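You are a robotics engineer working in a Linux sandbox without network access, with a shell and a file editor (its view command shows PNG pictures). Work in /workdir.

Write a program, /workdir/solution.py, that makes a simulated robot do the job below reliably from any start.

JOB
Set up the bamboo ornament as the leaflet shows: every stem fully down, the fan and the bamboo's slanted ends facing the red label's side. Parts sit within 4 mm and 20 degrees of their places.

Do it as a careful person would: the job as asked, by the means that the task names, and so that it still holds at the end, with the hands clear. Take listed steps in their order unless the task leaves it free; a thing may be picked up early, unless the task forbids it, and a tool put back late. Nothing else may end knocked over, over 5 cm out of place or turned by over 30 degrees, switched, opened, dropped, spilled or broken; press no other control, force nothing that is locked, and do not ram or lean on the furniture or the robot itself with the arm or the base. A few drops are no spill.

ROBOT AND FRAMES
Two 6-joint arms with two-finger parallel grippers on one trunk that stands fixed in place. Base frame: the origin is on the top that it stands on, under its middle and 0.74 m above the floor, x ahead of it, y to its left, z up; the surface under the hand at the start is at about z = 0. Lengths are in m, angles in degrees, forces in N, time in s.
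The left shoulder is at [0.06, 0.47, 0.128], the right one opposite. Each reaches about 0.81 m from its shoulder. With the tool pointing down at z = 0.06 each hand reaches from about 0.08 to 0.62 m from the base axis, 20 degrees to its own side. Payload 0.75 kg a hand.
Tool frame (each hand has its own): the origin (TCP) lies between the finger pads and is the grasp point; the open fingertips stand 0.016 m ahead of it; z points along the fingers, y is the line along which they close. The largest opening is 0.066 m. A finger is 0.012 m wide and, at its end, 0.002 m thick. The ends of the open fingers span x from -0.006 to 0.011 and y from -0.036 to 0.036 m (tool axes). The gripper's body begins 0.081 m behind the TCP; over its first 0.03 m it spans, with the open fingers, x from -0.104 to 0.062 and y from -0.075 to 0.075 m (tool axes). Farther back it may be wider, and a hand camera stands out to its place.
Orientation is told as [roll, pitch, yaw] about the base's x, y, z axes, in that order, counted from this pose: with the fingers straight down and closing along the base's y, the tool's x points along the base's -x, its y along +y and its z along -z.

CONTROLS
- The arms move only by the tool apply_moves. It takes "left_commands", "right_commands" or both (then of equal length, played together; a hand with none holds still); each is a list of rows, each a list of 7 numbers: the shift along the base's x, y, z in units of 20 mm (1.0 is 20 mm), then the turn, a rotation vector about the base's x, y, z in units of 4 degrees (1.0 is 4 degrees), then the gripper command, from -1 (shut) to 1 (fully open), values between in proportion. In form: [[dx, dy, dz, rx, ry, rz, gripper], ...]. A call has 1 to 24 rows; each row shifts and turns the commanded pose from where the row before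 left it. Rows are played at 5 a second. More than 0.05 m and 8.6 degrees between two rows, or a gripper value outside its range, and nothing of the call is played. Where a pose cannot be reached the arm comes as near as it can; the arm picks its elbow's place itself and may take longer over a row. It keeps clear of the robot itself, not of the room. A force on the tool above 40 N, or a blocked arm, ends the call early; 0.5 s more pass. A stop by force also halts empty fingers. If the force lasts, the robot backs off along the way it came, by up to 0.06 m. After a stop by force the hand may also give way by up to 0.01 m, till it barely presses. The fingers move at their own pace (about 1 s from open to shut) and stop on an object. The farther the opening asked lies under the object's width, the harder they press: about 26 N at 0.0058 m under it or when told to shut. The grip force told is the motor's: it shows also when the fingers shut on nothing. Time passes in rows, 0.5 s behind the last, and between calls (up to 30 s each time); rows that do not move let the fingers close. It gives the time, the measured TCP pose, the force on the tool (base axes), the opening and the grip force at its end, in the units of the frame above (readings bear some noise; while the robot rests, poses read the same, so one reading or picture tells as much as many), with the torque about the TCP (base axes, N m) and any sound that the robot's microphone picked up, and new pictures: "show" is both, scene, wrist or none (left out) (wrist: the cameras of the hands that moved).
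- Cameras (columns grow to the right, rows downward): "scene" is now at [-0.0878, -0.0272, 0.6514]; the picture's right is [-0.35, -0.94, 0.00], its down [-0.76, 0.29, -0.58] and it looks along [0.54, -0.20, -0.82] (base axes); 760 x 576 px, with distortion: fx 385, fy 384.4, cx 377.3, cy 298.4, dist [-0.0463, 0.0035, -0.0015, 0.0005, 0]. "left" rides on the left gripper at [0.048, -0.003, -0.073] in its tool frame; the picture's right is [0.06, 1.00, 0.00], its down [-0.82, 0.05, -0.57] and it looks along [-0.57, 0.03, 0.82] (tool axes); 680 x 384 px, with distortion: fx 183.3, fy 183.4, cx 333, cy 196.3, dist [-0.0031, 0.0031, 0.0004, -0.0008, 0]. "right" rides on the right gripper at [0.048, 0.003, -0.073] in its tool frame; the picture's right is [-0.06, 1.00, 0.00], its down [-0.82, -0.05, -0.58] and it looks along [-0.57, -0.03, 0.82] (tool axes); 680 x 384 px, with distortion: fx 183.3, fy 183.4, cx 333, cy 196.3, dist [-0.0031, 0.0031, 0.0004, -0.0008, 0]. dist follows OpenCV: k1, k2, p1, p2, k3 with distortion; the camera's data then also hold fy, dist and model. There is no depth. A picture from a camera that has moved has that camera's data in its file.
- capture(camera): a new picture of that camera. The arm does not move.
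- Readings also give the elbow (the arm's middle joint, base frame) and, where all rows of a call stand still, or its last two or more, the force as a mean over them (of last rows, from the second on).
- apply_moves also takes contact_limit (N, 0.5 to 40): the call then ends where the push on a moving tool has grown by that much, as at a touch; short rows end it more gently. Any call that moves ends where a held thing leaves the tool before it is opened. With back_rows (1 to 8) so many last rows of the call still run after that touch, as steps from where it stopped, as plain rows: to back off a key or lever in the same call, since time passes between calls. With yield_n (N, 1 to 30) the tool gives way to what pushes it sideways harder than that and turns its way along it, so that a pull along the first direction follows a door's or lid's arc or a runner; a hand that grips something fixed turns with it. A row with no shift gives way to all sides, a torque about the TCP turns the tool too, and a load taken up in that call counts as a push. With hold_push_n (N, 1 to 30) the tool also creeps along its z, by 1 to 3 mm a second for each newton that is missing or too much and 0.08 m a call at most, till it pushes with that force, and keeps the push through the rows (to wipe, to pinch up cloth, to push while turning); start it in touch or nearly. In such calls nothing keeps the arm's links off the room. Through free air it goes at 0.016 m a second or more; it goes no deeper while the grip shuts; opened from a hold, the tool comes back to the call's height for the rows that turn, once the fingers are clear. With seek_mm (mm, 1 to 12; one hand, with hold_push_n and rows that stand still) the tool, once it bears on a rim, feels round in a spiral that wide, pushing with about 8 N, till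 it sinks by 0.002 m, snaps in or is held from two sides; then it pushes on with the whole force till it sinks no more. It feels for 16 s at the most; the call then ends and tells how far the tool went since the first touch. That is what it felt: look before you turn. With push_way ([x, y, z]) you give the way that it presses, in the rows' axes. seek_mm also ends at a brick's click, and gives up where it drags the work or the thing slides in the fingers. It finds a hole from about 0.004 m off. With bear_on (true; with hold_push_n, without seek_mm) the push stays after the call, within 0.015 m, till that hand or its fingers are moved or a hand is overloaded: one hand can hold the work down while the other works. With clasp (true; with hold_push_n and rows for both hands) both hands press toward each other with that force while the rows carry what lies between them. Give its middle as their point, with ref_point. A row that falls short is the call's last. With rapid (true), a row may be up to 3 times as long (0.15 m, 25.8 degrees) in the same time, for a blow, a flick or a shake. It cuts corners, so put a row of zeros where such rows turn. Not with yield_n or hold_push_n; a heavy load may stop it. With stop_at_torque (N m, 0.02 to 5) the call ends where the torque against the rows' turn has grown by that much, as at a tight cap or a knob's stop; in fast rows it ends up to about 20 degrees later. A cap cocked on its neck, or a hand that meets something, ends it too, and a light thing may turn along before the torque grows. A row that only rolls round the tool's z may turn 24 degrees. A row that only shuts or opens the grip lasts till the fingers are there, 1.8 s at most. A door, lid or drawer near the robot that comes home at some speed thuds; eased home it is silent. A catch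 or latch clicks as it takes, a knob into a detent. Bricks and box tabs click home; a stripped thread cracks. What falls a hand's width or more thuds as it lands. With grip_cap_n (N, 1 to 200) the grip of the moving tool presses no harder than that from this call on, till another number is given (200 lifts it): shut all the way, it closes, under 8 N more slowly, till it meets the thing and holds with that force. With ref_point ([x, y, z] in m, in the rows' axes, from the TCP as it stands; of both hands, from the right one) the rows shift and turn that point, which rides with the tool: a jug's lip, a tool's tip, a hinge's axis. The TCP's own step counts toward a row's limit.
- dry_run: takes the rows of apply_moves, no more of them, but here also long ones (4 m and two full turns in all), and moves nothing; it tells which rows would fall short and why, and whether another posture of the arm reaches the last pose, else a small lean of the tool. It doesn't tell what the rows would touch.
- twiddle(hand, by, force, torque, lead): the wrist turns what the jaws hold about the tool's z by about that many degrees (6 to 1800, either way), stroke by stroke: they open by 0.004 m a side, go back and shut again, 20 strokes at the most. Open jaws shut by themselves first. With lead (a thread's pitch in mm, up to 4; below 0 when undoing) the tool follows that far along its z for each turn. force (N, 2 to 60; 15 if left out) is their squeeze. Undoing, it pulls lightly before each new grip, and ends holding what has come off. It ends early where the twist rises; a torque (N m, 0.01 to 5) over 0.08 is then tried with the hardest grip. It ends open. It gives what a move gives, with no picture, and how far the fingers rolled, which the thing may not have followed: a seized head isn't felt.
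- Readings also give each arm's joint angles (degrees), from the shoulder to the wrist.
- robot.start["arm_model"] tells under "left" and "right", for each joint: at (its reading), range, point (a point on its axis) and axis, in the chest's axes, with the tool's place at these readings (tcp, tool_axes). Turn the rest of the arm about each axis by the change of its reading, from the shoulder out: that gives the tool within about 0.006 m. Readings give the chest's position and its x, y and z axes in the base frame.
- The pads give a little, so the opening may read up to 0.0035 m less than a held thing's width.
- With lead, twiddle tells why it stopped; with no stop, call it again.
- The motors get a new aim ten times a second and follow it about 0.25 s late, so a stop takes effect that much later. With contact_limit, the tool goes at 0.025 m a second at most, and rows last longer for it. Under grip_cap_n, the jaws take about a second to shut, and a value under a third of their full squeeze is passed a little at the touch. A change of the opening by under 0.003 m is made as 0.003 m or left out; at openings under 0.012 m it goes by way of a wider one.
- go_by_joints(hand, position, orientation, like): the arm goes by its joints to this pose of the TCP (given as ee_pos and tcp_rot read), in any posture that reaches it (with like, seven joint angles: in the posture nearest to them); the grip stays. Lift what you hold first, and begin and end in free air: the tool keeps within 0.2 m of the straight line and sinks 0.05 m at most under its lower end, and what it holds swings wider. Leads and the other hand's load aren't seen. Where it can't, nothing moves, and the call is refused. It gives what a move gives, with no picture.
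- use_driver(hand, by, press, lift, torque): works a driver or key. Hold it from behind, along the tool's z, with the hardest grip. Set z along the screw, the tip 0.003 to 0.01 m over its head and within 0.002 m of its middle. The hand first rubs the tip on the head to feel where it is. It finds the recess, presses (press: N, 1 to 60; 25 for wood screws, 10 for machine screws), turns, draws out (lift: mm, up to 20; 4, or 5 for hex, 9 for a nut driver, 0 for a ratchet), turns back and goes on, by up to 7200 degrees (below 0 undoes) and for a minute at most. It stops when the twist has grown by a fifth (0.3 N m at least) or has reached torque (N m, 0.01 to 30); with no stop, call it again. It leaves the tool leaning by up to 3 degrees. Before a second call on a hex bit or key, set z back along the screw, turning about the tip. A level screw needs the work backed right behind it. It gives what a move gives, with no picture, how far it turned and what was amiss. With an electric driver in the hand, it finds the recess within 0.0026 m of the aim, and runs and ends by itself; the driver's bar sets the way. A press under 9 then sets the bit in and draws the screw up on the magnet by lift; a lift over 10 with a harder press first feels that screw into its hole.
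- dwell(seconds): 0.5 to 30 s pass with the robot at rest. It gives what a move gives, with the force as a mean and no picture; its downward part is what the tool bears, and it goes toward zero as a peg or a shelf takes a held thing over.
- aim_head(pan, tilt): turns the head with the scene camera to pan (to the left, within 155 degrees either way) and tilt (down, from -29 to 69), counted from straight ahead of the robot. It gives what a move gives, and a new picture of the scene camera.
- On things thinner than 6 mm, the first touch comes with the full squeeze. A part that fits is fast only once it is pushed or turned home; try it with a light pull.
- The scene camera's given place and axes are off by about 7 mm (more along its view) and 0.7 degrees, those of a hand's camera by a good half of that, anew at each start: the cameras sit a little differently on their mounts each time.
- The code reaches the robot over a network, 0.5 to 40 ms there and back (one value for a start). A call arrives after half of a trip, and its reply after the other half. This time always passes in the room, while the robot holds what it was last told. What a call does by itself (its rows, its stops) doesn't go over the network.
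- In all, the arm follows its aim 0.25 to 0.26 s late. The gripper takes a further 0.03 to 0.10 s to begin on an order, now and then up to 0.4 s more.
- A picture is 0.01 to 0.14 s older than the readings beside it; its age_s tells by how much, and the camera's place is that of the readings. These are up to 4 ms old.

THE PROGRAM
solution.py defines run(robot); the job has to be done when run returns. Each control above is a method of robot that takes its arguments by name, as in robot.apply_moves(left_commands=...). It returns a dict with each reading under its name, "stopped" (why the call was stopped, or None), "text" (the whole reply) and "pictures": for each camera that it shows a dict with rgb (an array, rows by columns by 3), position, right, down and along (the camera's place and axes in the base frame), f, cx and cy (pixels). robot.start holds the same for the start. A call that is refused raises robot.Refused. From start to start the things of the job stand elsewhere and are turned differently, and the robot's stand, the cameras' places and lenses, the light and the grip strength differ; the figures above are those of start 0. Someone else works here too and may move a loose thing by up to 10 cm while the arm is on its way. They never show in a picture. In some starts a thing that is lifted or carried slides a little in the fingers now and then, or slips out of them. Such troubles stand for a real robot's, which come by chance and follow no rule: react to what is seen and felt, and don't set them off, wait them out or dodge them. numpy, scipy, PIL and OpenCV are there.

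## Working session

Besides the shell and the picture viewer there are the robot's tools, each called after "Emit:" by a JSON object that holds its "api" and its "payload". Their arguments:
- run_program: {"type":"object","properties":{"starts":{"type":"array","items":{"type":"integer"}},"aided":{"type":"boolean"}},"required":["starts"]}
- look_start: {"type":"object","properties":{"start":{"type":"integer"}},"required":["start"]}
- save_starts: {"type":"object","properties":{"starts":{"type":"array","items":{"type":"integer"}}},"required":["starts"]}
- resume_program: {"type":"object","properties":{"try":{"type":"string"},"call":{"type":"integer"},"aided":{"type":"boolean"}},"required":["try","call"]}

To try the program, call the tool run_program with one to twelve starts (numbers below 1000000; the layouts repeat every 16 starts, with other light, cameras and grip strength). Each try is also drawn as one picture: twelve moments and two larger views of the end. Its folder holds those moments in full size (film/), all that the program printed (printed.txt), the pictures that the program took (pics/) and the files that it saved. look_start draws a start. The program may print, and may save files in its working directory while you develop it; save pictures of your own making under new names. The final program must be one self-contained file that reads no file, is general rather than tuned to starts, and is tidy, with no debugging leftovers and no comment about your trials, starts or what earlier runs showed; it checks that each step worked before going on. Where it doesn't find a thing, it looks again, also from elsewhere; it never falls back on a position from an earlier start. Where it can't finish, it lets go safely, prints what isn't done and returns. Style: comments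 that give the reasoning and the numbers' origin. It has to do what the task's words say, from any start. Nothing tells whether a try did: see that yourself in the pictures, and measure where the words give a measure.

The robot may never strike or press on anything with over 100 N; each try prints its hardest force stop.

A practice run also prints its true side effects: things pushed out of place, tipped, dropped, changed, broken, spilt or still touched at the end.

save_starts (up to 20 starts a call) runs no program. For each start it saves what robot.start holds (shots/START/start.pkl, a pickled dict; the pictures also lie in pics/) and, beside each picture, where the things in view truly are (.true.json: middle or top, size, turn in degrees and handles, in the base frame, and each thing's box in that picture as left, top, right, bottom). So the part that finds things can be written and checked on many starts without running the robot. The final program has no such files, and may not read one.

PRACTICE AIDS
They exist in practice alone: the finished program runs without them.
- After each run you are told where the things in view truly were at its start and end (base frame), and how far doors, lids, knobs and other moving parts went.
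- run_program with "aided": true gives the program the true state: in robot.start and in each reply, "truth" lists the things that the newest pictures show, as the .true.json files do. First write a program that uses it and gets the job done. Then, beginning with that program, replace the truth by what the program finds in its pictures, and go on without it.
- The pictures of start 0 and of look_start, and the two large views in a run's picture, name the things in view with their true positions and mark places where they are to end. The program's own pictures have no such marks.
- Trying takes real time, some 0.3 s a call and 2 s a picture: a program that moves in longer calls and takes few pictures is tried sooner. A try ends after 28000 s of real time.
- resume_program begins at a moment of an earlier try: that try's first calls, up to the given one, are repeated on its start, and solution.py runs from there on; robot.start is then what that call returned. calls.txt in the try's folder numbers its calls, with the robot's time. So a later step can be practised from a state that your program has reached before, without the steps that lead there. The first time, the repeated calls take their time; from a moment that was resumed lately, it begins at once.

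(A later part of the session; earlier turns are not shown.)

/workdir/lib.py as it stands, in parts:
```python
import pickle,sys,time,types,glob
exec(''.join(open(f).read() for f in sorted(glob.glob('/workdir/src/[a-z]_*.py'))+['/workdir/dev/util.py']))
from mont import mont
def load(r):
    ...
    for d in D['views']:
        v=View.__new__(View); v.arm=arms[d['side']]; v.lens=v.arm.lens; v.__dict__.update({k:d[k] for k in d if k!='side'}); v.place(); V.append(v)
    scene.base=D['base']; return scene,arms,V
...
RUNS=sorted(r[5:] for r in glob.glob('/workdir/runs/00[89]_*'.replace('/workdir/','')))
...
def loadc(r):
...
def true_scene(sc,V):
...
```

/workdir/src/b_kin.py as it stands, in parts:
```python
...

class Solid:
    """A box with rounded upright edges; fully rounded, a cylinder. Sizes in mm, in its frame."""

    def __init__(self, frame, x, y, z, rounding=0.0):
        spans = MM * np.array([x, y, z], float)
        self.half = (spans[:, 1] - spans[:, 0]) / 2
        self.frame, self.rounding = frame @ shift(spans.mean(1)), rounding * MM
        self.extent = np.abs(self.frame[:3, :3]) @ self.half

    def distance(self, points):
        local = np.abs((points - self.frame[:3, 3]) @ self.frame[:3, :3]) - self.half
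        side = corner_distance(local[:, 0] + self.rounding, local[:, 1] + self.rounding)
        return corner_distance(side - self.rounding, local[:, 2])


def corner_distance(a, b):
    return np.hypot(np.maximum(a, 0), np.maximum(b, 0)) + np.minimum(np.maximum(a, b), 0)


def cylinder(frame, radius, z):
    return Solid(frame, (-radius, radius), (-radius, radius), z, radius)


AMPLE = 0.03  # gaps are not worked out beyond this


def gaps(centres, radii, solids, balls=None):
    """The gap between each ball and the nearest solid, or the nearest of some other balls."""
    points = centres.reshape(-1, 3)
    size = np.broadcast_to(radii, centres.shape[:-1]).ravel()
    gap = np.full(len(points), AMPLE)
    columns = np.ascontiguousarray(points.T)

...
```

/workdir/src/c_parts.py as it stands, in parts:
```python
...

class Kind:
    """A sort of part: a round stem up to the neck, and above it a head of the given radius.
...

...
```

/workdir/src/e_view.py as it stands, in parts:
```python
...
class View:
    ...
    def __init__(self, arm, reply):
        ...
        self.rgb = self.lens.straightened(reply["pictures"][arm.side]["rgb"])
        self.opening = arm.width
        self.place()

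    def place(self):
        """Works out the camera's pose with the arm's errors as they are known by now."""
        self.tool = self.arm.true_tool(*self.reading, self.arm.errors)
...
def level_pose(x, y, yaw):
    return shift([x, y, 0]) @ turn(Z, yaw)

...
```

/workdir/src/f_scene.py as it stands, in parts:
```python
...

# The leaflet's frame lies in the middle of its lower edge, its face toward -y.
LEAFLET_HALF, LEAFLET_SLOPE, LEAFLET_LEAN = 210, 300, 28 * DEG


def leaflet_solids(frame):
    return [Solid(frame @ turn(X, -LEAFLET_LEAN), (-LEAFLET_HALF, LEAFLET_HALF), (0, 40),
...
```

View /workdir/v/m.png

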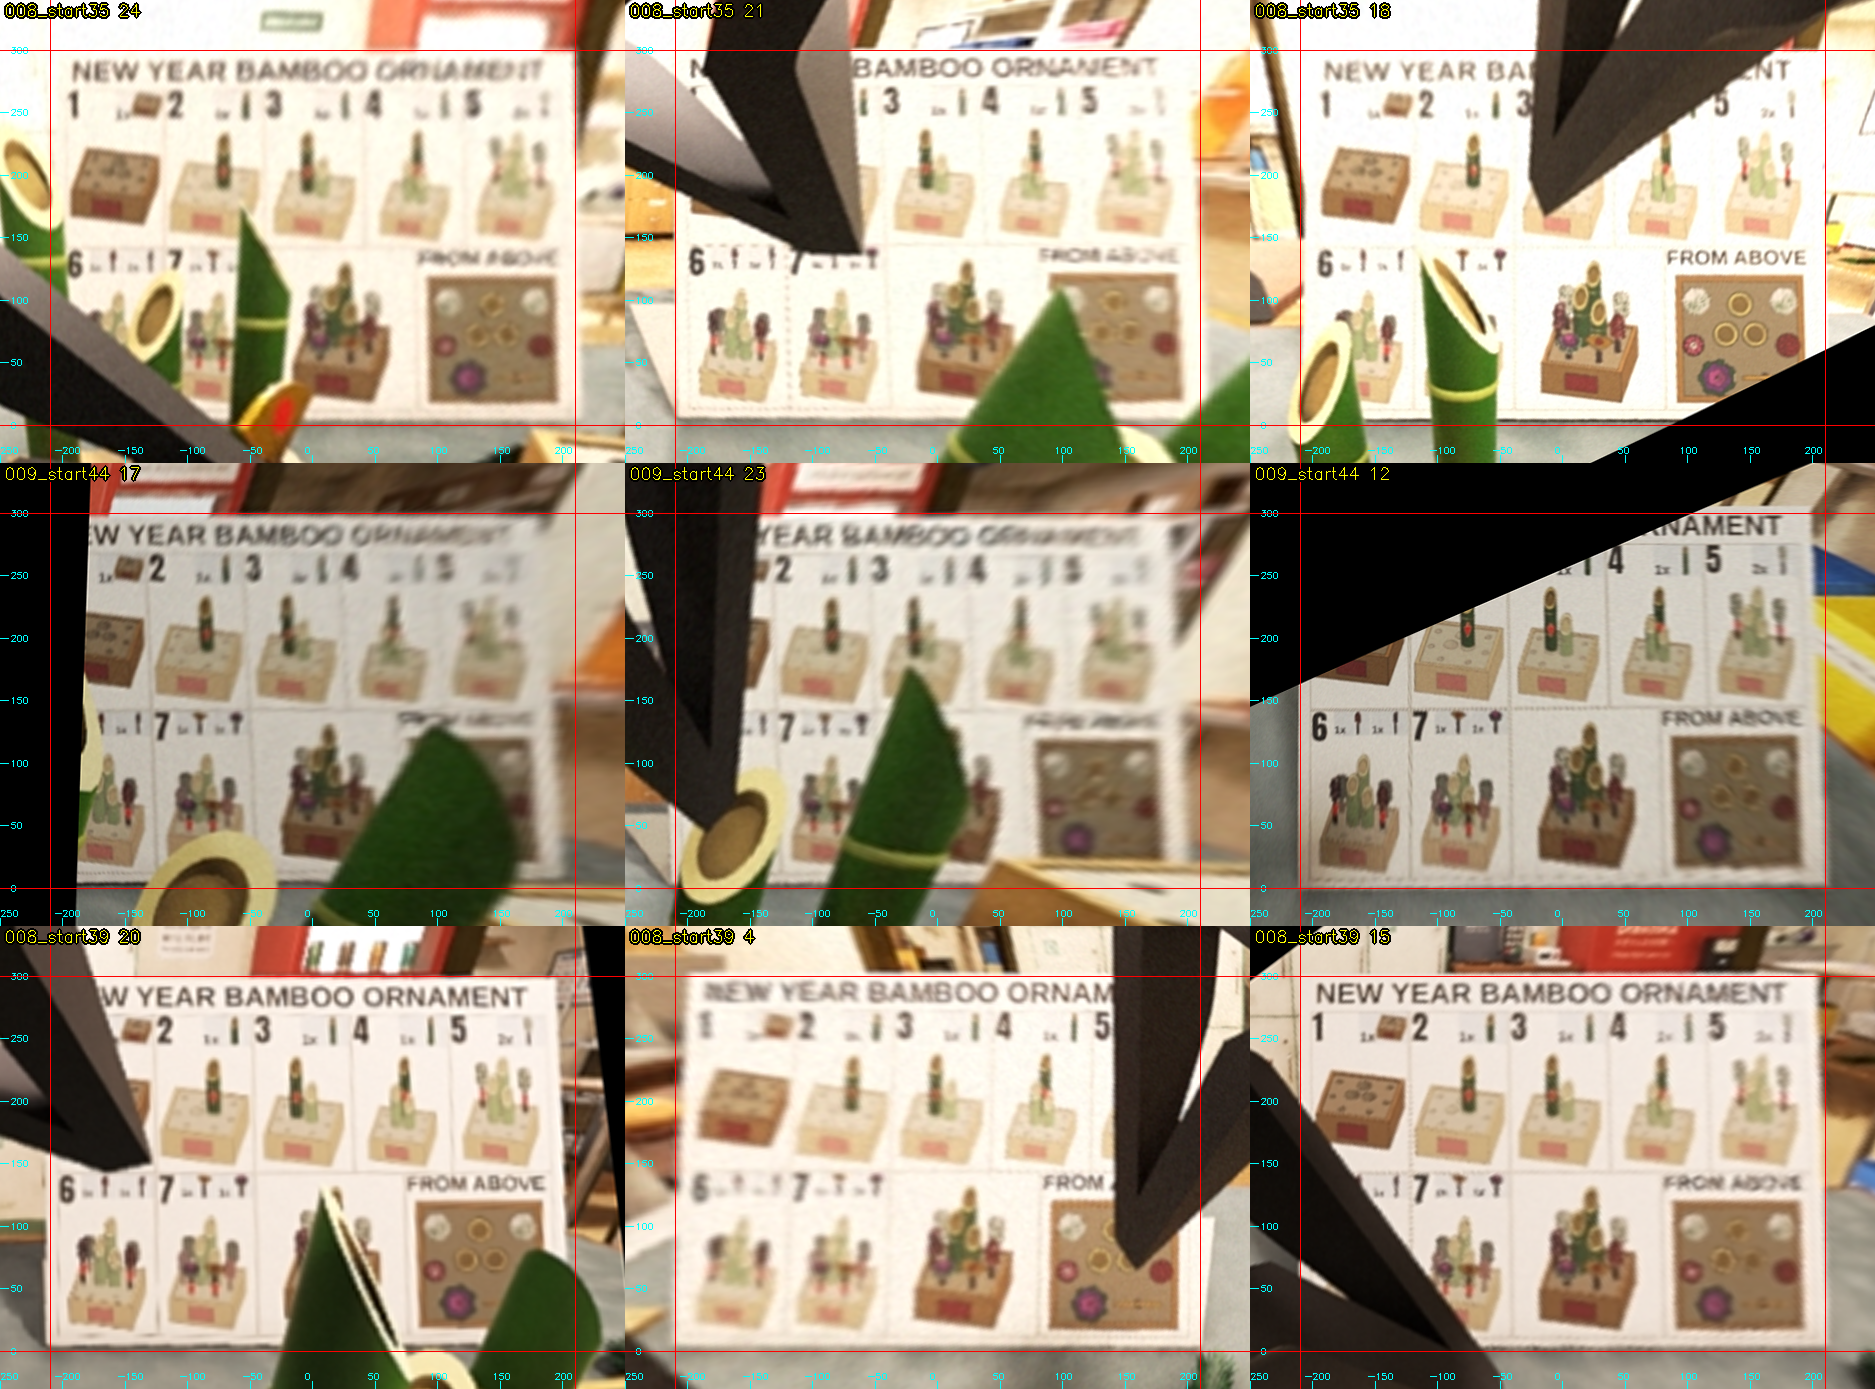

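```bash
cd /workdir; python - <<'E'
s=open('src/b_kin.py').read()
old=s[s.index('class Solid:'):s.index('AMPLE =')]
new='''class Solid:
    """A box with rounded upright edges; fully rounded, a cylinder. Sizes in mm, in its frame.
    Its top may be cut off at a slant, down by `slant` mm toward -y, or be domed."""

    def __init__(self, frame, x, y, z, rounding=0.0, slant=0.0, dome=0.0):
        spans = MM * np.array([x, y, z], float)
        self.half = (spans[:, 1] - spans[:, 0]) / 2
        self.frame = frame @ shift(spans.mean(1))
        self.rounding, self.slant, self.dome = rounding * MM, slant * MM, dome * MM
        self.extent = np.abs(self.frame[:3, :3]) @ self.half

    def distance(self, points):
        local = (points - self.frame[:3, 3]) @ self.frame[:3, :3]
        beyond = np.abs(local) - self.half
        side = corner_distance(beyond[:, 0], beyond[:, 1], self.rounding)
        distance = corner_distance(side, beyond[:, 2], self.dome)
        if self.slant:
            normal = unit(np.array([0, -self.slant, 2 * self.half[1]]))
            distance = np.maximum(distance, (local - self.half) @ normal)
        return distance


def corner_distance(a, b, radius):
    a, b = a + radius, b + radius
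    return np.hypot(np.maximum(a, 0), np.maximum(b, 0)) + np.minimum(np.maximum(a, b), 0) - radius


def cylinder(frame, radius, z, **top):
    return Solid(frame, (-radius, radius), (-radius, radius), z, radius, **top)


'''
open('src/b_kin.py','w').write(s.replace(old,new))
E
cat > src/bb_looks.py <<'E'
# ---------------------------------------------------------------- how things look
# Each pixel gets a bit for every colour that it could be. The ranges of hue (degrees), saturation
# and brightness hold about nine in ten pixels of that surface, in light and in shade.
COLOUR_RANGES = [
    ((44, 100), (0.56, 1), (14, 255)),    # bamboo
    ((74, 140), (0.2, 0.64), (8, 160)),   # pine needles, the kale's outer leaves
    ((25, 48), (0.85, 1), (60, 255)),     # the fan
    ((-2, 12), (0.55, 1), (30, 255)),     # berries, the fan's sun, the label
    ((-23, -1), (0.3, 0.95), (40, 255)),  # plum blossom
    ((-80, -22), (0.3, 1), (25, 255)),    # kale
    ((10, 29), (0.33, 0.85), (18, 175)),  # stems
    ((27, 62), (0.2, 0.84), (100, 255)),  # light wood, the bamboos' cut
    ((-120, 240), (0, 0.22), (125, 255)),  # paper, the base's top
    ((5, 45), (0.3, 0.8), (30, 215)),     # the leaflet's brown pictures
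    ((-120, 240), (0, 1), (0, 75))]       # holes, deep shade, the robot
GREEN, NEEDLES, GOLD, RED, PINK, PURPLE, BROWN, WOOD, PALE, PRINT, DARK, OPEN = (
    1 << bit for bit in range(len(COLOUR_RANGES) + 1))  # OPEN: not covered by the own fingers
PART_COLOURS = GREEN | NEEDLES | GOLD | RED | PINK | PURPLE


def colour_bits(rgb):
    hsv = cv2.cvtColor(cv2.GaussianBlur(rgb.astype(np.float32), (3, 3), 0.6), cv2.COLOR_RGB2HSV)
    hsv[..., 0] = (hsv[..., 0] + 120) % 360 - 120
    bits = np.zeros(rgb.shape[:2], np.uint16)
    for bit, ranges in enumerate(COLOUR_RANGES):
        bits |= (cv2.inRange(hsv, *zip(*ranges)) > 0).astype(np.uint16) << bit
    return bits


def ring(radius, z, count=24, slope=0.0, start=0.0):
    angle = (np.arange(count) + start) * 2 * np.pi / count
    x, y = radius * np.cos(angle), radius * np.sin(angle)
    return np.c_[x, y, z + slope * y]


class Look:
    """A thing's appearance, given in mm in its own frame.
    Patches are bits of its surface, for finding it: each has a place, an area (as a vector along
    its normal), the colours that speak for it and those that say nothing.
    Pieces are convex hulls of points, whose outlines serve to measure it. `rough` says how far
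    the real outline strays from theirs; one with a `normal` is a flat face, seen from that side."""

    Piece = namedtuple("Piece", "points colours rough normal")

    def __init__(self):
        self.points, self.areas = np.zeros((2, 0, 3), np.float32)
        self.good, self.idle = np.zeros((2, 0), np.uint16)
        self.pieces = []

    def add_patches(self, points, areas, good, idle=0):
        self.points = np.vstack([self.points, MM * points], dtype=np.float32)
        self.areas = np.vstack([self.areas, np.broadcast_to(areas, points.shape)], dtype=np.float32)
        self.good = np.append(self.good, np.full(len(points), good, np.uint16))
        self.idle = np.append(self.idle, np.full(len(points), idle, np.uint16))

    def add_piece(self, points, colours, rough, normal=None):
        colours = np.broadcast_to(colours, len(points)).astype(np.uint16)
        self.pieces.append(self.Piece(MM * points, colours, rough * MM, normal))

    def add_round_patches(self, profile, count, good, idle=0, stress=1.0, keep=None):
        """Of the surface turned from a profile [(z, radius)], a ring of them every 7 mm or so."""
        for (z0, r0), (z1, r1) in zip(profile, profile[1:]):
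            rings = max(1, round(np.hypot(z1 - z0, r1 - r0) / 7))
            for n in range(rings):
                z, r = z0 + (z1 - z0) * (n + 0.5) / rings, r0 + (r1 - r0) * (n + 0.5) / rings
                start = 0.382 * len(self.points) / count  # staggered by the golden angle
                points, areas = ring(r, z, count, start=start), ring(z1 - z0, r0 - r1, count, start=start)
                kept = keep(points) if keep else slice(None)
                self.add_patches(points[kept], areas[kept] * stress * 2 * np.pi * r / count / rings,
                                 good, idle)

    def add_flat_patches(self, frame, x, y, step, good, idle=0, stress=1.0):
        """Of a rectangle in the x-y plane of a frame (whose position is in mm as well)."""
        counts = [max(1, round((high - low) / step)) for low, high in (x, y)]
        points = grid(*(np.linspace(low, high, 2 * count + 1)[1::2]
                        for (low, high), count in zip((x, y), counts)), [0])
        area = stress * (x[1] - x[0]) * (y[1] - y[0]) / len(points)
        self.add_patches(carry(frame, points), area * frame[:3, 2], good, idle)


E
python - <<'E'
s=open('/workdir/src/a_head.py').read()
if 'namedtuple' not in s: open('/workdir/src/a_head.py','w').write('from collections import namedtuple\n\n'+s)
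s=open('/workdir/src/c_parts.py').read()
s=s[:s.index('class Kind:')]+'''CUT = 40  # the slanted end drops this far from the back to the front
STEM_PROFILE = [(0, 4.6), (1.5, STEM), (52, STEM)]


class Kind:
    """A sort of part: a round stem up to the neck, and above it a head of the given radius."""

    faced, depth = False, None

    def __init__(self, name, length, neck, stem, head, colour):
        self.name, self.length, self.neck, self.stem, self.head = name, length, neck, stem, head
        self.colour, self.look = colour, Look()
        self.heart = (neck + length) / 2  # the middle of what has that colour

    def add_stem(self, head_colours):
        # Its lowest 30 mm may be in a hole, so wood, white and dark say nothing there. It is thin,
        # but tells the part's direction best, so it counts double.
        self.look.add_round_patches([(0, STEM), (30, STEM)], 5, BROWN,
                                    head_colours | WOOD | PALE | DARK, 2)
        self.look.add_round_patches([(30, STEM), (52, STEM)], 5, BROWN, head_colours, 2)
        self.look.add_piece(np.vstack([ring(r, z) for z, r in STEM_PROFILE]), BROWN | DARK, 0.15)

    def stem_balls(self):
        return [(0, 0, z, self.stem) for z in np.arange(self.stem, self.neck, self.stem + 3)]


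class Bamboo(Kind):
    faced = True

    def __init__(self, name, length):
        super().__init__(name, length, length - CUT, CANE, CANE, GREEN)
        self.heart = length / 2 - 5
        slope, middle = CUT / 2 / CANE, length - CUT / 2
        normal = unit(np.array([0, -slope, 1]))
        self.look.add_round_patches([(0, CANE), (30, CANE)], 5, GREEN, WOOD | PALE | DARK)
        self.look.add_round_patches([(30, CANE), (self.neck, CANE)], 5, GREEN)
        self.look.add_round_patches([(self.neck, CANE), (length, CANE)], 14, GREEN, stress=2,
                                    keep=lambda p: p[:, 2] < middle + slope * p[:, 1])
        self.look.add_patches(ring(11.6, middle, 14, slope), 80 * normal, WOOD | PALE)
        self.look.add_patches(ring(5.5, middle, 6, slope), 120 * normal, WOOD | BROWN | PRINT, DARK)
        rim = ring(CANE, middle, 24, slope)
        self.look.add_piece(np.vstack([ring(CANE - 1.2, 0), ring(CANE, 1.5), rim]),
                            np.repeat([GREEN | DARK, GREEN | DARK, GREEN | DARK | WOOD | PALE], 24), 0.15)
        self.look.add_piece(rim, WOOD | PALE, 0.3, normal)

    def solids(self, frame):
        return [cylinder(frame, CANE, (0, self.length), slant=CUT)]

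    def balls(self):
        """(n, 4) in the part's frame, the foot first."""
        return MM * np.array(self.stem_balls() + [(0, 0, self.neck + 2, CANE),
                                                  (0, 4, self.length - 22, 11), (0, 8, self.length - 8, 7)])


class Sprig(Kind):
    """Its head is given as a profile [(z, radius)]."""

    def __init__(self, name, profile, colour, other_colours=0, rough=1.8):
        super().__init__(name, profile[-1][0], profile[0][0], STEM, max(r for _, r in profile), colour)
        self.add_stem(colour | other_colours)
        self.look.add_round_patches([(self.neck, 0)] + profile + [(self.length, 0)], 8,
                                    colour | other_colours, BROWN)
        self.look.add_piece(np.vstack([ring(r, z) for z, r in profile]), colour | other_colours, rough)

    def solids(self, frame):
        return [cylinder(frame, STEM, (0, self.neck + 4)),
                cylinder(frame, self.head, (self.neck, self.length), dome=7)]

    def balls(self):
        end = min(self.head, (self.length - self.neck) / 2)
        return MM * np.array(self.stem_balls() + [
            (0, 0, z, self.head) for z in np.linspace(self.neck + end, self.length - end, 4)])


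class Fan(Kind):
    """A plate, `depth` thick either way: a sector of 40 mm radius and 86 degrees from the stem's
    top, with a red sun on both faces."""

    faced, depth = True, 3

    def __init__(self, name):
        super().__init__(name, 90, 56, STEM, 27, GOLD)
        self.add_stem(GOLD | RED)
        self.heart = 76
        radius, angle = grid([15, 22, 29, 36], np.linspace(-36, 36, 6) * DEG).T
        arc = np.linspace(-43, 43, 9) * DEG
        rim = np.c_[40 * np.sin(arc), 0 * arc, 50 + 40 * np.cos(arc)]
        for side in (-1, 1):
            points = np.c_[radius * np.sin(angle), 0 * angle + 2 * side, 50 + radius * np.cos(angle)]
            self.look.add_patches(points, np.outer(radius * 1.75, side * Y), GOLD | RED)
        self.look.add_patches(rim, 35 * (rim - 50 * Z) / 40, GOLD, WOOD)
        plate = np.vstack([rim, [(-5, 0, 55), (5, 0, 55)]])
        self.look.add_piece(np.vstack([plate - 2 * Y, plate + 2 * Y]), GOLD, 0.6)

    def solids(self, frame):
        thick = (-self.depth, self.depth)
        return [cylinder(frame, STEM, (0, self.neck)), Solid(frame, (-16, 16), thick, (self.neck, 90)),
                Solid(frame, (-self.head, self.head), thick, (68, 85))]

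    def balls(self):
        return MM * np.array(self.stem_balls() + [(0, 0, 68, 9)]
                             + [(x, 0, 85 - x * x / 60, 6) for x in range(-22, 23, 11)])


SHORT, MIDDLE, TALL = Bamboo("short bamboo", 125), Bamboo("middle bamboo", 155), Bamboo("tall bamboo", 185)
PINE = Sprig("pine sprig", [(60, 4), (80, 13), (112, 14.5), (128, 8)], NEEDLES)
BERRY = Sprig("berry sprig", [(61, 7), (69, 12.5), (108, 12.5), (117, 6)], RED)
PLUM = Sprig("plum blossom sprig", [(62, 7), (69, 11.5), (116, 11.5), (125, 6)], PINK)
KALE = Sprig("kale rosette", [(50, 15), (58, 20), (66, 21), (72, 15), (76, 8)], PURPLE, NEEDLES, 1.2)
FAN = Fan("gold fan")
ORDER = [SHORT, MIDDLE, TALL, PINE, PINE, BERRY, PLUM, FAN, KALE]  # the leaflet's, and HOLES'


def block_look(half_x, half_y, height):
    """The outline of a wooden block and of its top."""
    look = Look()
    top = grid([-half_x, half_x], [-half_y, half_y], [height])
    look.add_piece(np.vstack([top, top * [1, 1, 0]]), WOOD | PALE | BROWN | GOLD, 0.5)
    look.add_piece(top, WOOD | PALE, 0.25, Z)
    return look


def base_look():
    look = block_look(BASE_HALF, BASE_HALF, RIM_TOP)
    for quarter in range(4):
        side = turn(Z, quarter * 90 * DEG)
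        look.add_flat_patches(side @ shift(RIM_TOP * Z), (-75, 68), (-74, -68), 14, WOOD, PART_COLOURS, 2)
        look.add_flat_patches(side @ shift(BASE_TOP * Z), (-62, 62), (-66, -56), 20, PALE, PART_COLOURS | WOOD)
        wall = side @ shift(-BASE_HALF * Y) @ turn(X, 90 * DEG)
        for x in (-75, -45), (45, 75):
            look.add_flat_patches(wall, x, (0, 68), 20, WOOD | GOLD | BROWN, 0, 0.5)
        look.add_flat_patches(wall, (-30, 30), (20, 48), 15, WOOD | GOLD | BROWN if quarter else RED, 0)
    for mouth, radius in zip(HOLE_MOUTHS / MM, HOLE_RADII / MM):
        look.add_patches(mouth + ring(0.5 * radius, 0, 3), 250 * Z, DARK | BROWN | PART_COLOURS)
        look.add_piece(mouth + ring(radius, 0), 0, 0.1, Z)  # no colour: just darker than around
    return look


STAND_TOP, STAND_FLOOR = 28, 6


def stand_look(half_x, half_y):
    look = block_look(half_x, half_y, STAND_TOP)
    look.add_flat_patches(shift(STAND_TOP * Z), (-half_x, half_x), (-half_y, half_y), 11,
                          WOOD, PART_COLOURS | BROWN)
    return look


# The leaflet's frame lies in the middle of its lower edge, its face toward -y.
LEAFLET_HALF, LEAFLET_SLOPE, LEAFLET_LEAN = 210, 300, 28 * DEG


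def leaflet_look():
    """Its three brown pictures, and the blank paper around them."""
    look, sheet = Look(), turn(X, 90 * DEG - LEAFLET_LEAN)
    for x, y in ((92, 190), (20, 120)), ((-12, 55), (25, 55)), ((-188, -128), (168, 212)):
        look.add_flat_patches(sheet, x, y, 14, PRINT, PART_COLOURS, 2)
    for x, y in (((-205, 205), (3, 14)), ((66, 84), (14, 125)), ((196, 208), (14, 280)),
                 ((-40, -22), (14, 135)), ((-208, -198), (14, 240)), ((-205, -120), (226, 238)),
                 ((-205, 205), (140, 148))):
        look.add_flat_patches(sheet, x, y, 16, PALE)
    return look


BASE_LOOK, LEAFLET_LOOK = base_look(), leaflet_look()
STANDS = [(83, 64), (64, 64)]  # half sizes of the bamboos' and of the sprigs' stand


'''
open('/workdir/src/c_parts.py','w').write(s)
s=open('/workdir/src/f_scene.py').read()
s=s.replace('''# The leaflet's frame lies in the middle of its lower edge, its face toward -y.
LEAFLET_HALF, LEAFLET_SLOPE, LEAFLET_LEAN = 210, 300, 28 * DEG


''','')
open('/workdir/src/f_scene.py','w').write(s)
s=open('/workdir/src/e_view.py').read()
s=s.replace('''        self.opening = arm.width
        self.place()
''','''        self.opening = arm.width
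        self.bits = colour_bits(self.rgb) | OPEN
        self.bits *= self.lens.open_area(arm.camera, self.opening)
        self.place()
''')
open('/workdir/src/e_view.py','w').write(s)
s=open('/workdir/lib.py').read()
s=s.replace("sorted(glob.glob('/workdir/src/[a-z]_*.py'))","sorted(glob.glob('/workdir/src/*.py'))").replace("v.place(); V.append(v)","v.place(); v.bits=(colour_bits(v.rgb)|OPEN)*v.lens.open_area(v.arm.camera,v.opening); V.append(v)")
open('/workdir/lib.py','w').write(s)
E
cat > build.sh <<'E'
#!/bin/bash
# build.sh extra files...
cd /workdir; export LC_ALL=C; cat src/*.py "$@" > solution.py
E
cat > src/g_find.py <<'E'
# ---------------------------------------------------------------- finding things by their colours

def agreement(look, frames, views, shown=None):
    """How well the views' colours bear out a thing at each of these poses: the area (mm2) that
    has the right colour and the area that has a wrong one, summed over the views. Far views
    count less. `shown` may tell for each view which patches nothing else hides."""
    right, wrong = np.zeros((2, len(frames)))
    for n, view in enumerate(views):
        use = slice(None) if shown is None else shown[n]
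        seen_from = (inverse(view.camera) @ frames).astype(np.float32)
        eyes = carry(inverse(seen_from), np.zeros((1, 3)))[:, 0].astype(np.float32)
        points, areas = look.points[use], look.areas[use]
        x, y, z = (seen_from[:, i, :3] @ points.T + seen_from[:, i, 3:] for i in range(3))
        z = np.maximum(z, np.float32(1e-3))
        (fx, fy), (cx, cy), (width, height) = (v.tolist() for v in (
            view.lens.focal, view.lens.centre + 0.5, view.lens.size))
        bits = view.bits.ravel()[np.clip(y / z * fy + cy, 0, height - 1).astype(np.int32) * width
                                 + np.clip(x / z * fx + cx, 0, width - 1).astype(np.int32)]
        distance = norm(eyes - look.points.mean(0))
        facing = np.maximum(eyes @ areas.T - (points * areas).sum(1), 0)
        trust = np.minimum(1, 0.25 / distance) / distance
        hit = bits & look.good[use] > 0
        right += trust * (facing * hit).sum(1)
        wrong += trust * (facing * ((bits > 0) & ~hit & (bits & look.idle[use] == 0))).sum(1)
    return right, wrong


class Guess:
    """What is expected of a pose before looking: a frame, and by how much (one sigma) it may be
    shifted along and turned about the axes of a pivot."""

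    def __init__(self, frame, pivot, millimetres, degrees):
        self.frame, self.pivot = frame, pivot
        self.spread = np.r_[np.broadcast_to(millimetres, 3) * MM, np.broadcast_to(degrees, 3) * DEG]

    def frames(self, steps):
        """The poses that lie so many sigmas off."""
        return self.pivot @ twist(steps * self.spread) @ inverse(self.pivot) @ self.frame


def level_guess(frame, millimetres, degrees):
    return Guess(frame, frame, (millimetres, millimetres, 0), (0, 0, degrees))


def evolve(score, crowd, vary, rounds=12, size=150):
    """The best of a crowd that is thinned out and varied again and again, ever less."""
    scores = score(crowd)
    for scale, kept in zip(np.geomspace(1, 0.06, rounds), np.geomspace(size / 5, 4, rounds)):
        best = np.argsort(-scores)[:int(kept)]
        young = vary(crowd[np.resize(best, size)], scale)
        crowd, scores = np.concatenate([crowd[best], young]), np.r_[scores[best], score(young)]
    return crowd[scores.argmax()]


def search_near(look, guess, views, rng, solids=None, balls=None):
    """The pose near a guess that the colours bear out best, as steps of that guess, and the
    right and the wrong area there."""
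    shown = None if solids is None else [
        unhidden(view.eye, carry(guess.frame, look.points), solids, balls) for view in views]

    def score(steps):
        right, wrong = agreement(look, guess.frames(steps), views, shown)
        return right - 0.7 * wrong - 12 * (steps ** 2).sum(1)

    def vary(steps, scale):
        return steps + scale * rng.normal(0, 0.8, steps.shape) * (rng.random(steps.shape) < 0.6)

    steps = evolve(score, rng.normal(0, 1, (400, 6)) * np.linspace(0, 1.3, 400)[:, None], vary)
    return steps, *np.ravel(agreement(look, guess.frames(steps[None]), views, shown))


def search_level(look, views, places, yaws, rng):
    """The best pose on the table for a thing at or near one of the places (x, y)."""
    def score(poses):
        right, wrong = agreement(look, level_pose(*poses.T), views)
        return right - 0.7 * wrong

    def vary(poses, scale):
        return poses + scale * rng.normal(0, [10 * MM, 10 * MM, 8 * DEG], poses.shape)

    frame = level_pose(*evolve(score, np.c_[places, yaws], vary))
    return frame, *np.ravel(agreement(look, frame[None], views))


# The space over the table in which parts are looked for, a point every centimetre.
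SPACE = grid(np.arange(-40, 700, 10), np.arange(-700, 260, 10), np.r_[8:130:12]) * MM


def colour_votes(views):
    """The views' colour bits at all points of SPACE, and how much each counts."""
    return (np.array([lookup(view.bits, view.pixels(SPACE)) for view in views]),
            np.array([np.minimum(1, 0.25 / norm(SPACE - view.eye)) for view in views], np.float32))


def search_part(kind, views, votes, others, rng):
    """Looks for a part anywhere but inside the other solids. Gives its likeliest pose and the
    right and the wrong area there, or None."""
    bits, trust = votes
    support = (trust * np.where(bits & kind.colour, 1, np.where(bits, -0.6, 0))).sum(0)
    places = np.argsort(-support)[:2500]
    places = places[(support[places] > 0.25) & (gaps(SPACE[places], 0.0, others) > 4 * MM)][:300]
    if not len(places):
        return None
    # It stands, lies on its side, stands on its head, or leans on something.
    count = 1500
    tilt = rng.choice([0, 0, 0, 45, 80, 85, 90, 180], count) * DEG
    frames = (shift(SPACE[places[(rng.random(count) ** 2 * len(places)).astype(int)]])
              @ turn(Z, rng.uniform(0, 2 * np.pi, count)) @ turn(X, tilt)
              @ turn(Z, rng.uniform(0, 2 * np.pi, count)) @ along(Z, -kind.heart * MM))
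    hull = np.vstack([piece.points[::3] for piece in kind.look.pieces])
    core = along(Z, np.linspace(35, kind.length - 10, 4) * MM)[:, :3, 3]

    def score(frames):
        right, wrong = agreement(kind.look, frames, views)
        lowest = carry(frames, hull)[..., 2].min(1) / MM
        adrift = np.abs(lowest[:, None] - [0, STAND_FLOOR, HOLE_FLOOR]).min(1)
        inside = (gaps(carry(frames, core), 0.0, others) < 0).mean(1)
        return right * (1 - inside) - 0.7 * wrong - 25 * np.minimum(adrift, 20) + 100 * np.minimum(lowest, 0)

    def vary(frames, scale):
        # About the heart or about the foot, as either may be known better than the other.
        pivots = along(Z, rng.choice([0, kind.heart], len(frames)) * MM)
        steps = rng.normal(0, [5 * MM] * 2 + [10 * MM] + [12 * DEG] * 2 + [50 * DEG], (len(frames), 6))
        return frames @ pivots @ twist(scale * steps * (rng.random(steps.shape) < 0.5)) @ inverse(pivots)

    frame = evolve(score, frames, vary, rounds=16, size=200)
    return frame, *np.ravel(agreement(kind.look, frame[None], views))


# ---------------------------------------------------------------- measuring things by their outlines

def outline(look, frame, view):
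    """Points on a thing's outline in a view: their places in its frame, their outward directions
    in the picture, the colours to expect inside, and the outline's roughness."""
    seen_from = inverse(view.camera) @ frame
    eye, rows, polygons = inverse(seen_from)[:3, 3], [], []
    for piece in look.pieces:
        points = carry(seen_from, piece.points)
        ahead = np.flatnonzero(points[:, 2] > 8 * MM)
        if len(ahead) < 3 or (piece.normal is not None
                              and unit(eye - piece.points.mean(0)) @ piece.normal < 0.2):
            continue
        pixels = view.lens.pixels(points)
        first = ahead[cv2.convexHull(pixels[ahead].astype(np.float32), returnPoints=False)[:, 0]]
        second = np.roll(first, -1)
        sides = pixels[second] - pixels[first]
        outward = unit(sides)[:, ::-1] * [1, -1]
        # A point every 2.5 pixels, as the middle of the piece is seen; 90 points at the most.
        pixel = norm(points.mean(0)) / view.lens.focal[0]
        ends = np.r_[0, np.cumsum(np.minimum(
            norm(sides), norm(piece.points[second] - piece.points[first]) / pixel))]
        count = int(np.clip(ends[-1] / 2.5, 8, 90))
        at = np.interp((np.arange(count) + 0.5) * ends[-1] / count, ends, np.arange(len(ends)))
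        side, share = at.astype(int), at[:, None] % 1
        places = piece.points[first[side]] * (1 - share) + piece.points[second[side]] * share
        rows.append(np.c_[places, outward[side], piece.colours[first[side]] & piece.colours[second[side]],
                          np.full(count, piece.rough), np.full(count, len(polygons) if piece.normal is None else -1)])
        if piece.normal is None:
            polygons.append((pixels[first], outward, piece.rough / pixel))
    rows = np.vstack(rows + [np.zeros((0, 8))])
    pixels = view.lens.pixels(carry(seen_from, rows[:, :3]))
    keep = lookup(view.bits, pixels) > 0
    for n, (corners, outward, rough) in enumerate(polygons):
        inside = (pixels @ outward.T - (corners * outward).sum(1)).max(1) < 0.5 + rough
        keep &= ~inside | (rows[:, 7] == n) | (rows[:, 7] < 0)
    rows = rows[keep]
    return rows[:, :3], rows[:, 3:5], rows[:, 5].astype(np.uint16), rows[:, 6]


ACROSS = np.arange(-12, 12.1, 0.5)  # pixels across an outline at which its edge is looked for


def edge_profiles(view, pixels, outward, colours):
    """Along the line through each point of an outline: how sharply the picture changes, and how
    much that looks like the edge of this thing."""
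    line = (pixels[:, None] + outward[:, None] * ACROSS[:, None]).astype(np.float32)
    sideways = (0.7 * outward[:, None, ::-1] * [1, -1]).astype(np.float32)
    rgb = sum(cv2.remap(view.rgb, line + n * sideways, None, cv2.INTER_LINEAR).astype(np.float32)
              for n in (-1, 0, 1)) / 3
    bits = lookup(view.bits, line)
    step = np.roll(rgb, -2, 1) - np.roll(rgb, 2, 1)
    change = np.where(colours[:, None], norm(step), np.maximum(step.sum(2), 0) / 3 ** 0.5)
    own = bits & colours[:, None] > 0
    inside = sum(np.roll(own, n, 1) * 1.0 for n in (2, 3, 5)) / 3
    outside = sum(np.roll(own, -n, 1) * 1.0 for n in (3, 4, 6)) / 3
    contrast = change / (40 + np.minimum(np.roll(rgb, 3, 1), np.roll(rgb, -3, 1)).mean(2))
    likeness = np.tanh(1.5 * contrast) * np.where(colours[:, None], (0.15 + inside) * (1 - 0.75 * outside), 1)
    likeness *= ((change >= np.roll(change, 1, 1)) & (change > np.roll(change, -1, 1))
                 & (np.roll(bits, 2, 1) > 0) & (np.roll(bits, -2, 1) > 0) & (np.abs(ACROSS) < 9))
    return change, likeness


Fit = namedtuple("Fit", "frame steps doubt support count")


def refine(look, guess, views, steps=None, solids=(), balls=None, slack=2.0 * MM, wobble=0.5 * MM):
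    """Fits a thing's outline to the edges in the views, from `steps` of the guess on, which may
    be off by `slack`. Each view as a whole may be off by `wobble`. Gives the pose, the covariance
    of its steps, the share of the outline that met an edge, and the number of outline points."""
    steps = np.zeros(6) if steps is None else steps
    count, shifts = len(views), np.zeros(2 * len(views))
    doubt, met = np.eye(6), np.zeros(0)
    for reach in np.geomspace(slack, 0.3 * MM, 4):
        frames = guess.frames(steps + np.vstack([np.zeros(6), 0.01 * np.eye(6)]))
        blocks = []
        for n, view in enumerate(views):
            points, outward, colours, rough = outline(look, frames[0], view)
            free = unhidden(view.eye, carry(frames[0], points), solids, balls) if len(points) else []
            if not np.any(free):
                continue
            points, outward, colours, rough = points[free], outward[free], colours[free], rough[free]
            places = carry(frames, points)
            pixels = view.pixels(places)
            magnify = norm(view.pixels(places[0] + MM * unit(np.cross(
                places[0] - view.eye, outward[:, ::-1] * [1, -1] @ view.camera[:3, :2].T))) - pixels[0]) / MM
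            slopes = np.zeros((len(points), 6 + 2 * count))
            slopes[:, :6] = ((pixels[1:] - pixels[0]) * outward).sum(2).T / 0.01
            slopes[:, 6 + 2 * n:8 + 2 * n] = outward * wobble * magnify[:, None]
            expected = slopes[:, 6:] @ shifts
            noise = np.hypot(0.35, rough * magnify)
            change, likeness = edge_profiles(view, pixels[0], outward, colours)
            width = np.hypot(noise + 0.4, reach * magnify)[:, None]
            peak = (likeness * np.exp(-0.5 * ((ACROSS - expected[:, None]) / width) ** 2)).argmax(1)
            around = np.clip(peak[:, None] + [-1, 0, 1], 0, len(ACROSS) - 1)
            before, top, after = np.take_along_axis(change, around, 1).T
            found = ACROSS[peak] + 0.25 * np.clip((after - before) / (2 * top - before - after + 1e-6), -1, 1)
            blocks.append(np.c_[slopes / noise[:, None], (found - expected) / noise, width[:, 0] / noise,
                                likeness[np.arange(len(peak)), peak]])
        if not blocks:
            break
        block = np.vstack(blocks)
        slopes, (offsets, width, likeness) = block[:, :-3], block[:, -3:].T
        state, move = np.r_[steps, shifts], np.zeros(6 + 2 * count)
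        for tolerance in (width, (width + 1.5) / 2, 1.5):
            left = offsets - slopes @ move
            # Neighbouring points err alike, so each counts for a third only.
            weight = np.minimum(1, 2 * likeness) / (1 + (left / tolerance) ** 2) ** 1.5 / 3
            normal = slopes.T * weight @ slopes + np.eye(len(state))
            move = np.linalg.solve(normal, slopes.T @ (weight * offsets) - state)
        steps, shifts = np.split(state + move, [6])
        doubt, met = np.linalg.inv(normal)[:6, :6], (np.abs(left) < 2.5) & (likeness > 0.12)
    return Fit(guess.frames(steps), steps, doubt, met.sum() / max(len(met), 1), len(met))


E
python - <<'E'
s=open('/workdir/src/e_view.py').read()
s=s.replace("    return shift([x, y, 0]) @ turn(Z, yaw)","    return along(X, x) @ along(Y, y) @ turn(Z, yaw)")
open('/workdir/src/e_view.py','w').write(s)
E
cat >> lib.py <<'E'
def draw(v,look,frame,im=None,col=(0,255,255),k=1,solids=None):
    if im is None: im=cv2.resize(v.rgb[...,::-1],None,fx=k,fy=k,interpolation=cv2.INTER_CUBIC)
    P,n,c,r=outline(look,frame,v); W=carry(frame,P)
    if solids is not None and len(W): W=W[unhidden(v.eye,W,solids)]
    for x,y in (v.pixels(W)+.5)*k-.5: cv2.circle(im,(int(round(x)),int(round(y))),1 if k>2 else 0,col,-1)
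    return im
def crop(v,look,frames,size=300,solids=None,gamma=.7):
    P=v.pixels(carry(frames[0],np.vstack([p.points for p in look.pieces]))); P=np.clip(P,0,v.lens.size); c=(P.min(0)+P.max(0))/2; h=max((P.max(0)-P.min(0)).max()/2*1.2,20); k=size/2/h
    M=np.array([[k,0,size/2-k*c[0]],[0,k,size/2-k*c[1]]]); im=cv2.warpAffine(v.rgb[...,::-1],M,(size,size),flags=cv2.INTER_CUBIC); im=(255*(im/255.)**gamma).astype(np.uint8)
    for F,col in zip(frames,[(255,255,0),(0,0,255),(255,0,255)]):
        W=carry(F,outline(look,F,v)[0])
        if solids is not None and len(W): W=W[unhidden(v.eye,W,solids)]
        for x,y in v.pixels(W)@M[:,:2].T+M[:,2]: cv2.circle(im,(int(round(x*8)),int(round(y*8))),6,col,-1,cv2.LINE_AA,3)
    return im
def err(p,F):
    """centre error (mm), axis error, yaw error"""
    c=np.array([[0,0,p.kind.length*MM/2]]); d=(carry(F,c)-carry(p.frame,c))[0]/MM
    return d,np.arccos(np.clip(F[:3,2]@p.frame[:3,2],-1,1))/DEG,(wrapped((heading(F)-heading(p.frame))*(2 if p.kind is FAN else 1))/(2 if p.kind is FAN else 1)/DEG if p.kind.faced else 0)
E
cat > t15.py <<'E'
from lib import *
rng=np.random.default_rng(0)
for r in (RUNS if len(sys.argv)<2 else [x for x in RUNS if x[-2:] in sys.argv]):
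    sc,arms,V=loadc(r); true_scene(sc,V); S=[v for v in V if v.tag=='survey']; t0=time.time()
    F,a,b=search_level(LEAFLET_LOOK,S,rng.uniform([.38,-.4],[.6,.1],(1500,2)),rng.uniform(-115,-65,1500)*DEG,rng)
    print(r,'leaflet',dv(sc.leaflet,F)[[0,1,5]],'%.0f %.2f'%(a,a/(a+b)),'%.1fs'%(time.time()-t0))
    votes=colour_votes(S); others=[sc.base_solid()]+leaflet_solids(F)+FIXED; o=[]
    for k in (TALL,MIDDLE,SHORT,KALE,FAN,BERRY,PLUM,PINE,PINE,PINE,BERRY,KALE,FAN,SHORT,PLUM):
        res=search_part(k,S,votes,others,rng)
        if res is None: o.append(k.name[:4]+' none'); continue
        F,a,b=res; p=min([p for p in sc.parts if p.kind is k],key=lambda p:norm(p.point(50)-F[:3,3])); d,t,y=err(p,F); others+=k.solids(F)
        o.append('%s %.0f/%.0f/%.0f [%.0f %.2f]'%(k.name[:4],norm(d),t,y,a/100,a/(a+b)))
    print('  ','; '.join(o[:9])); print('      extra','; '.join(o[9:]),'%.1fs'%(time.time()-t0))
E
python t15.py
```

```text
008_start32 leaflet [-4.4  7.4 -0.9] 189387 0.95 0.3s
   tall 11/9/5 [139 0.89]; midd 2/1/-14 [137 0.89]; shor 44/101/-79 [160 0.75]; kale 6/15/0 [50 0.86]; gold 5/5/1 [36 0.73]; berr 2/3/0 [58 0.81]; plum 61/162/0 [39 0.67]; pine 2/2/0 [128 0.93]; pine 3/2/0 [113 0.91]
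      extra pine 9/11/0 [122 0.84]; berr 319/50/0 [22 0.84]; kale 31/47/0 [37 0.77]; gold 581/78/32 [22 0.72]; shor 65/90/-107 [141 0.75]; plum 133/70/0 [28 0.56] 6.2s
008_start33 leaflet [-1.6  5.1  0.3] 190629 0.90 0.3s
   tall 4/5/16 [179 0.86]; midd 5/1/-14 [218 0.81]; shor 74/10/84 [210 0.78]; kale 45/170/0 [101 0.92]; gold 669/81/-50 [18 0.77]; berr 1/10/0 [48 0.87]; plum 7/8/0 [34 0.72]; pine 1/1/0 [141 0.83]; pine 1/5/0 [104 0.80]
      extra pine 14/8/0 [125 0.70]; berr 11/19/0 [43 0.80]; kale 62/167/0 [87 0.71]; gold 600/85/-56 [20 0.67]; shor 47/84/-71 [172 0.77]; plum 15/7/0 [33 0.69] 6.3s
008_start34 leaflet [-4.6 -0.5 -0.1] 216581 0.90 0.3s
   tall 3/1/19 [102 0.76]; midd 2/2/-3 [129 0.76]; shor 27/26/129 [135 0.71]; kale 46/165/0 [85 0.89]; gold 610/11/-52 [8 0.61]; berr 1/2/0 [63 0.85]; plum 4/2/0 [51 0.73]; pine 2/6/0 [97 0.77]; pine 2/1/0 [95 0.74]
      extra pine 10/7/0 [75 0.69]; berr 9/7/0 [47 0.71]; kale 65/168/0 [69 0.69]; gold 594/16/-58 [9 0.58]; shor 53/89/-55 [156 0.64]; plum 10/7/0 [47 0.63] 6.3s
008_start35 leaflet [0.4 2.6 0.7] 168411 0.94 0.3s
   tall 7/3/-5 [172 0.84]; midd 7/4/-19 [166 0.82]; shor 10/1/44 [162 0.86]; kale 45/162/0 [92 0.88]; gold 680/57/-55 [13 0.70]; berr 2/3/0 [66 0.72]; plum 8/1/0 [54 0.67]; pine 2/0/0 [156 0.85]; pine 13/2/0 [129 0.74]
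      extra pine 3/1/0 [65 0.80]; berr 362/93/0 [17 0.62]; kale 53/163/0 [85 0.78]; gold 630/92/45 [11 0.70]; shor 61/80/-159 [189 0.74]; plum 8/5/0 [51 0.62] 6.0s
008_start36 leaflet [-0.7  7.8  0.4] 226165 0.92 0.3s
   tall 77/106/-122 [206 0.69]; midd 8/4/-11 [170 0.79]; shor 44/95/-69 [176 0.75]; kale 45/162/0 [49 0.90]; gold 756/81/-51 [22 0.82]; berr 2/2/0 [45 0.79]; plum 3/5/0 [28 0.71]; pine 3/5/0 [62 0.79]; pine 14/7/0 [55 0.67]
      extra pine 86/173/0 [40 0.69]; berr 350/65/0 [34 0.71]; kale 12/84/0 [34 0.68]; gold 749/96/-16 [20 0.77]; shor 65/93/-34 [170 0.71]; plum 30/5/0 [23 0.59] 6.0s
008_start37 leaflet [-0.5  7.4  0.5] 177520 0.92 0.3s
   tall 57/92/-140 [183 0.69]; midd 76/96/-179 [179 0.69]; shor 67/97/-69 [139 0.80]; kale 3/7/0 [50 0.81]; gold 501/12/-63 [11 0.76]; berr 3/1/0 [43 0.79]; plum 7/1/0 [28 0.63]; pine 2/1/0 [103 0.86]; pine 3/179/0 [93 0.87]
      extra pine 11/9/0 [85 0.77]; berr 372/85/0 [17 0.94]; kale 28/46/0 [36 0.79]; gold 493/15/-65 [10 0.72]; shor 44/84/-71 [151 0.77]; plum 41/62/0 [21 0.62] 6.0s
008_start38 leaflet [-2.8  7.3  0.5] 160868 0.91 0.3s
   tall 8/4/10 [109 0.87]; midd 5/2/-25 [142 0.81]; shor 76/9/102 [132 0.74]; kale 2/2/0 [38 0.78]; gold 5/5/0 [25 0.62]; berr 1/3/0 [79 0.77]; plum 4/2/0 [50 0.64]; pine 4/3/0 [59 0.78]; pine 2/8/0 [95 0.59]
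      extra pine 18/7/0 [51 0.60]; berr 10/9/0 [65 0.65]; kale 41/175/0 [27 0.71]; gold 277/111/36 [2 0.62]; shor 39/98/-65 [122 0.74]; plum 11/5/0 [41 0.56] 6.0s
008_start39 leaflet [-0.4  6.  -0.9] 196000 0.96 0.3s
   tall 4/5/30 [93 0.73]; midd 1/1/-40 [120 0.74]; shor 42/84/-61 [126 0.66]; kale 44/135/0 [53 0.86]; gold 605/153/51 [22 0.52]; berr 2/4/0 [91 0.80]; plum 69/178/0 [48 0.63]; pine 1/1/0 [145 0.84]; pine 4/4/0 [105 0.84]
      extra pine 17/18/0 [95 0.79]; berr 13/9/0 [78 0.68]; kale 28/110/0 [39 0.77]; gold 684/103/26 [9 0.57]; shor 8/3/21 [80 0.83]; plum 59/179/0 [43 0.58] 6.0s
009_start40 leaflet [ 2.3  7.3 -1.1] 133839 0.94 0.3s
   tall 5/3/-2 [161 0.89]; midd 1/2/-19 [154 0.86]; shor 6/4/37 [144 0.87]; kale 46/172/0 [49 0.95]; gold 5/5/-1 [47 0.84]; berr 1/1/0 [70 0.78]; plum 3/2/0 [49 0.65]; pine 3/1/0 [133 0.82]; pine 3/4/0 [101 0.88]
      extra pine 18/11/0 [107 0.72]; berr 323/81/0 [37 0.78]; kale 62/159/0 [46 0.78]; gold 650/62/-40 [6 0.44]; shor 34/76/-148 [155 0.78]; plum 56/170/0 [46 0.65] 6.1s
009_start41 leaflet [-2.9  5.3  0.8] 173381 0.89 0.3s
   tall 89/103/-122 [210 0.72]; midd 3/2/-4 [148 0.86]; shor 36/100/-59 [173 0.80]; kale 46/161/0 [60 0.87]; gold 8/10/-15 [29 0.76]; berr 1/1/0 [75 0.78]; plum 58/170/0 [50 0.76]; pine 2/1/0 [110 0.80]; pine 12/9/0 [95 0.67]
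      extra pine 57/158/0 [29 0.63]; berr 339/85/0 [21 0.86]; kale 59/146/0 [53 0.73]; gold 653/23/68 [14 0.68]; shor 50/87/-65 [161 0.78]; plum 48/177/0 [41 0.68] 6.2s
009_start42 leaflet [-3.7  4.6 -0.4] 156601 0.93 0.3s
   tall 4/4/-8 [197 0.87]; midd 120/4/-27 [172 0.82]; shor 64/104/-102 [195 0.75]; kale 37/168/0 [53 0.89]; gold 3/2/-2 [46 0.84]; berr 4/3/0 [64 0.81]; plum 7/7/0 [50 0.74]; pine 2/4/0 [154 0.85]; pine 3/3/0 [138 0.87]
      extra pine 13/15/0 [146 0.78]; berr 23/15/0 [58 0.74]; kale 8/100/0 [43 0.74]; gold 357/49/-8 [8 0.64]; shor 66/1/99 [145 0.92]; plum 21/8/0 [48 0.68] 6.1s
009_start43 leaflet [ 0.4  4.4 -0.5] 196233 0.93 0.3s
   tall 5/5/-10 [126 0.88]; midd 2/2/-8 [185 0.82]; shor 5/4/21 [147 0.84]; kale 49/106/0 [36 0.90]; gold 680/24/48 [12 0.93]; berr 1/2/0 [45 0.74]; plum 4/5/0 [36 0.67]; pine 1/1/0 [187 0.84]; pine 11/10/0 [151 0.75]
      extra pine 1/1/0 [128 0.79]; berr 303/48/0 [23 0.77]; kale 35/67/0 [33 0.78]; gold 5/9/-5 [26 0.71]; shor 17/75/-64 [156 0.72]; plum 40/162/0 [25 0.45] 6.4s
009_start44 leaflet [ 2.   6.8 -0.2] 178880 0.94 0.3s
   tall 89/99/-133 [146 0.63]; midd 3/1/20 [108 0.83]; shor 45/76/-69 [124 0.70]; kale 47/173/0 [57 0.86]; gold 849/73/-75 [2 0.71]; berr 2/2/0 [71 0.78]; plum 7/2/0 [61 0.70]; pine 3/2/0 [122 0.88]; pine 10/11/0 [109 0.75]
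      extra pine 22/20/0 [96 0.64]; berr 9/7/0 [62 0.65]; kale 25/55/0 [36 0.63]; gold 880/72/-60 [3 0.56]; shor 63/91/-51 [119 0.69]; plum 11/2/0 [53 0.59] 5.6s
009_start45 leaflet [-4.   6.3  0. ] 167779 0.90 0.3s
   tall 82/92/-143 [153 0.70]; midd 3/1/-22 [150 0.78]; shor 39/89/-71 [152 0.72]; kale 2/4/0 [61 0.86]; gold 631/84/28 [16 0.82]; berr 5/1/0 [76 0.84]; plum 1/1/0 [48 0.55]; pine 3/2/0 [177 0.88]; pine 10/13/0 [161 0.80]
      extra pine 25/17/0 [126 0.65]; berr 19/6/0 [69 0.74]; kale 31/47/0 [43 0.79]; gold 608/88/21 [16 0.80]; shor 54/94/-40 [158 0.68]; plum 275/83/0 [72 0.53] 5.5s
009_start46 leaflet [-3.2  6.2 -0.4] 168277 0.90 0.2s
   tall 108/4/12 [181 0.78]; midd 75/97/180 [151 0.72]; shor 45/4/99 [162 0.75]; kale 44/160/0 [64 0.91]; gold 705/47/85 [30 0.90]; berr 2/1/0 [79 0.85]; plum 60/173/0 [42 0.77]; pine 4/3/0 [80 0.81]; pine 67/87/0 [72 0.83]
      extra pine 64/81/0 [69 0.76]; berr 369/89/0 [31 0.91]; kale 12/49/0 [47 0.69]; gold 580/54/-90 [35 0.76]; shor 44/107/-64 [154 0.75]; plum 68/173/0 [37 0.70] 4.7s
009_start47 leaflet [-3.7  5.8 -0.2] 209627 0.92 0.3s
   tall 4/1/35 [117 0.78]; midd 2/2/30 [155 0.86]; shor 47/93/-9 [145 0.70]; kale 46/159/0 [48 0.95]; gold 717/41/55 [20 0.74]; berr 3/4/0 [48 0.82]; plum 11/8/0 [31 0.72]; pine 1/2/0 [188 0.92]; pine 12/14/0 [169 0.82]
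      extra pine 1/4/0 [112 0.94]; berr 341/72/0 [31 0.99]; kale 33/49/0 [35 0.81]; gold 704/105/6 [20 0.74]; shor 13/24/-149 [121 0.71]; plum 25/1/0 [28 0.66] 4.5s
```

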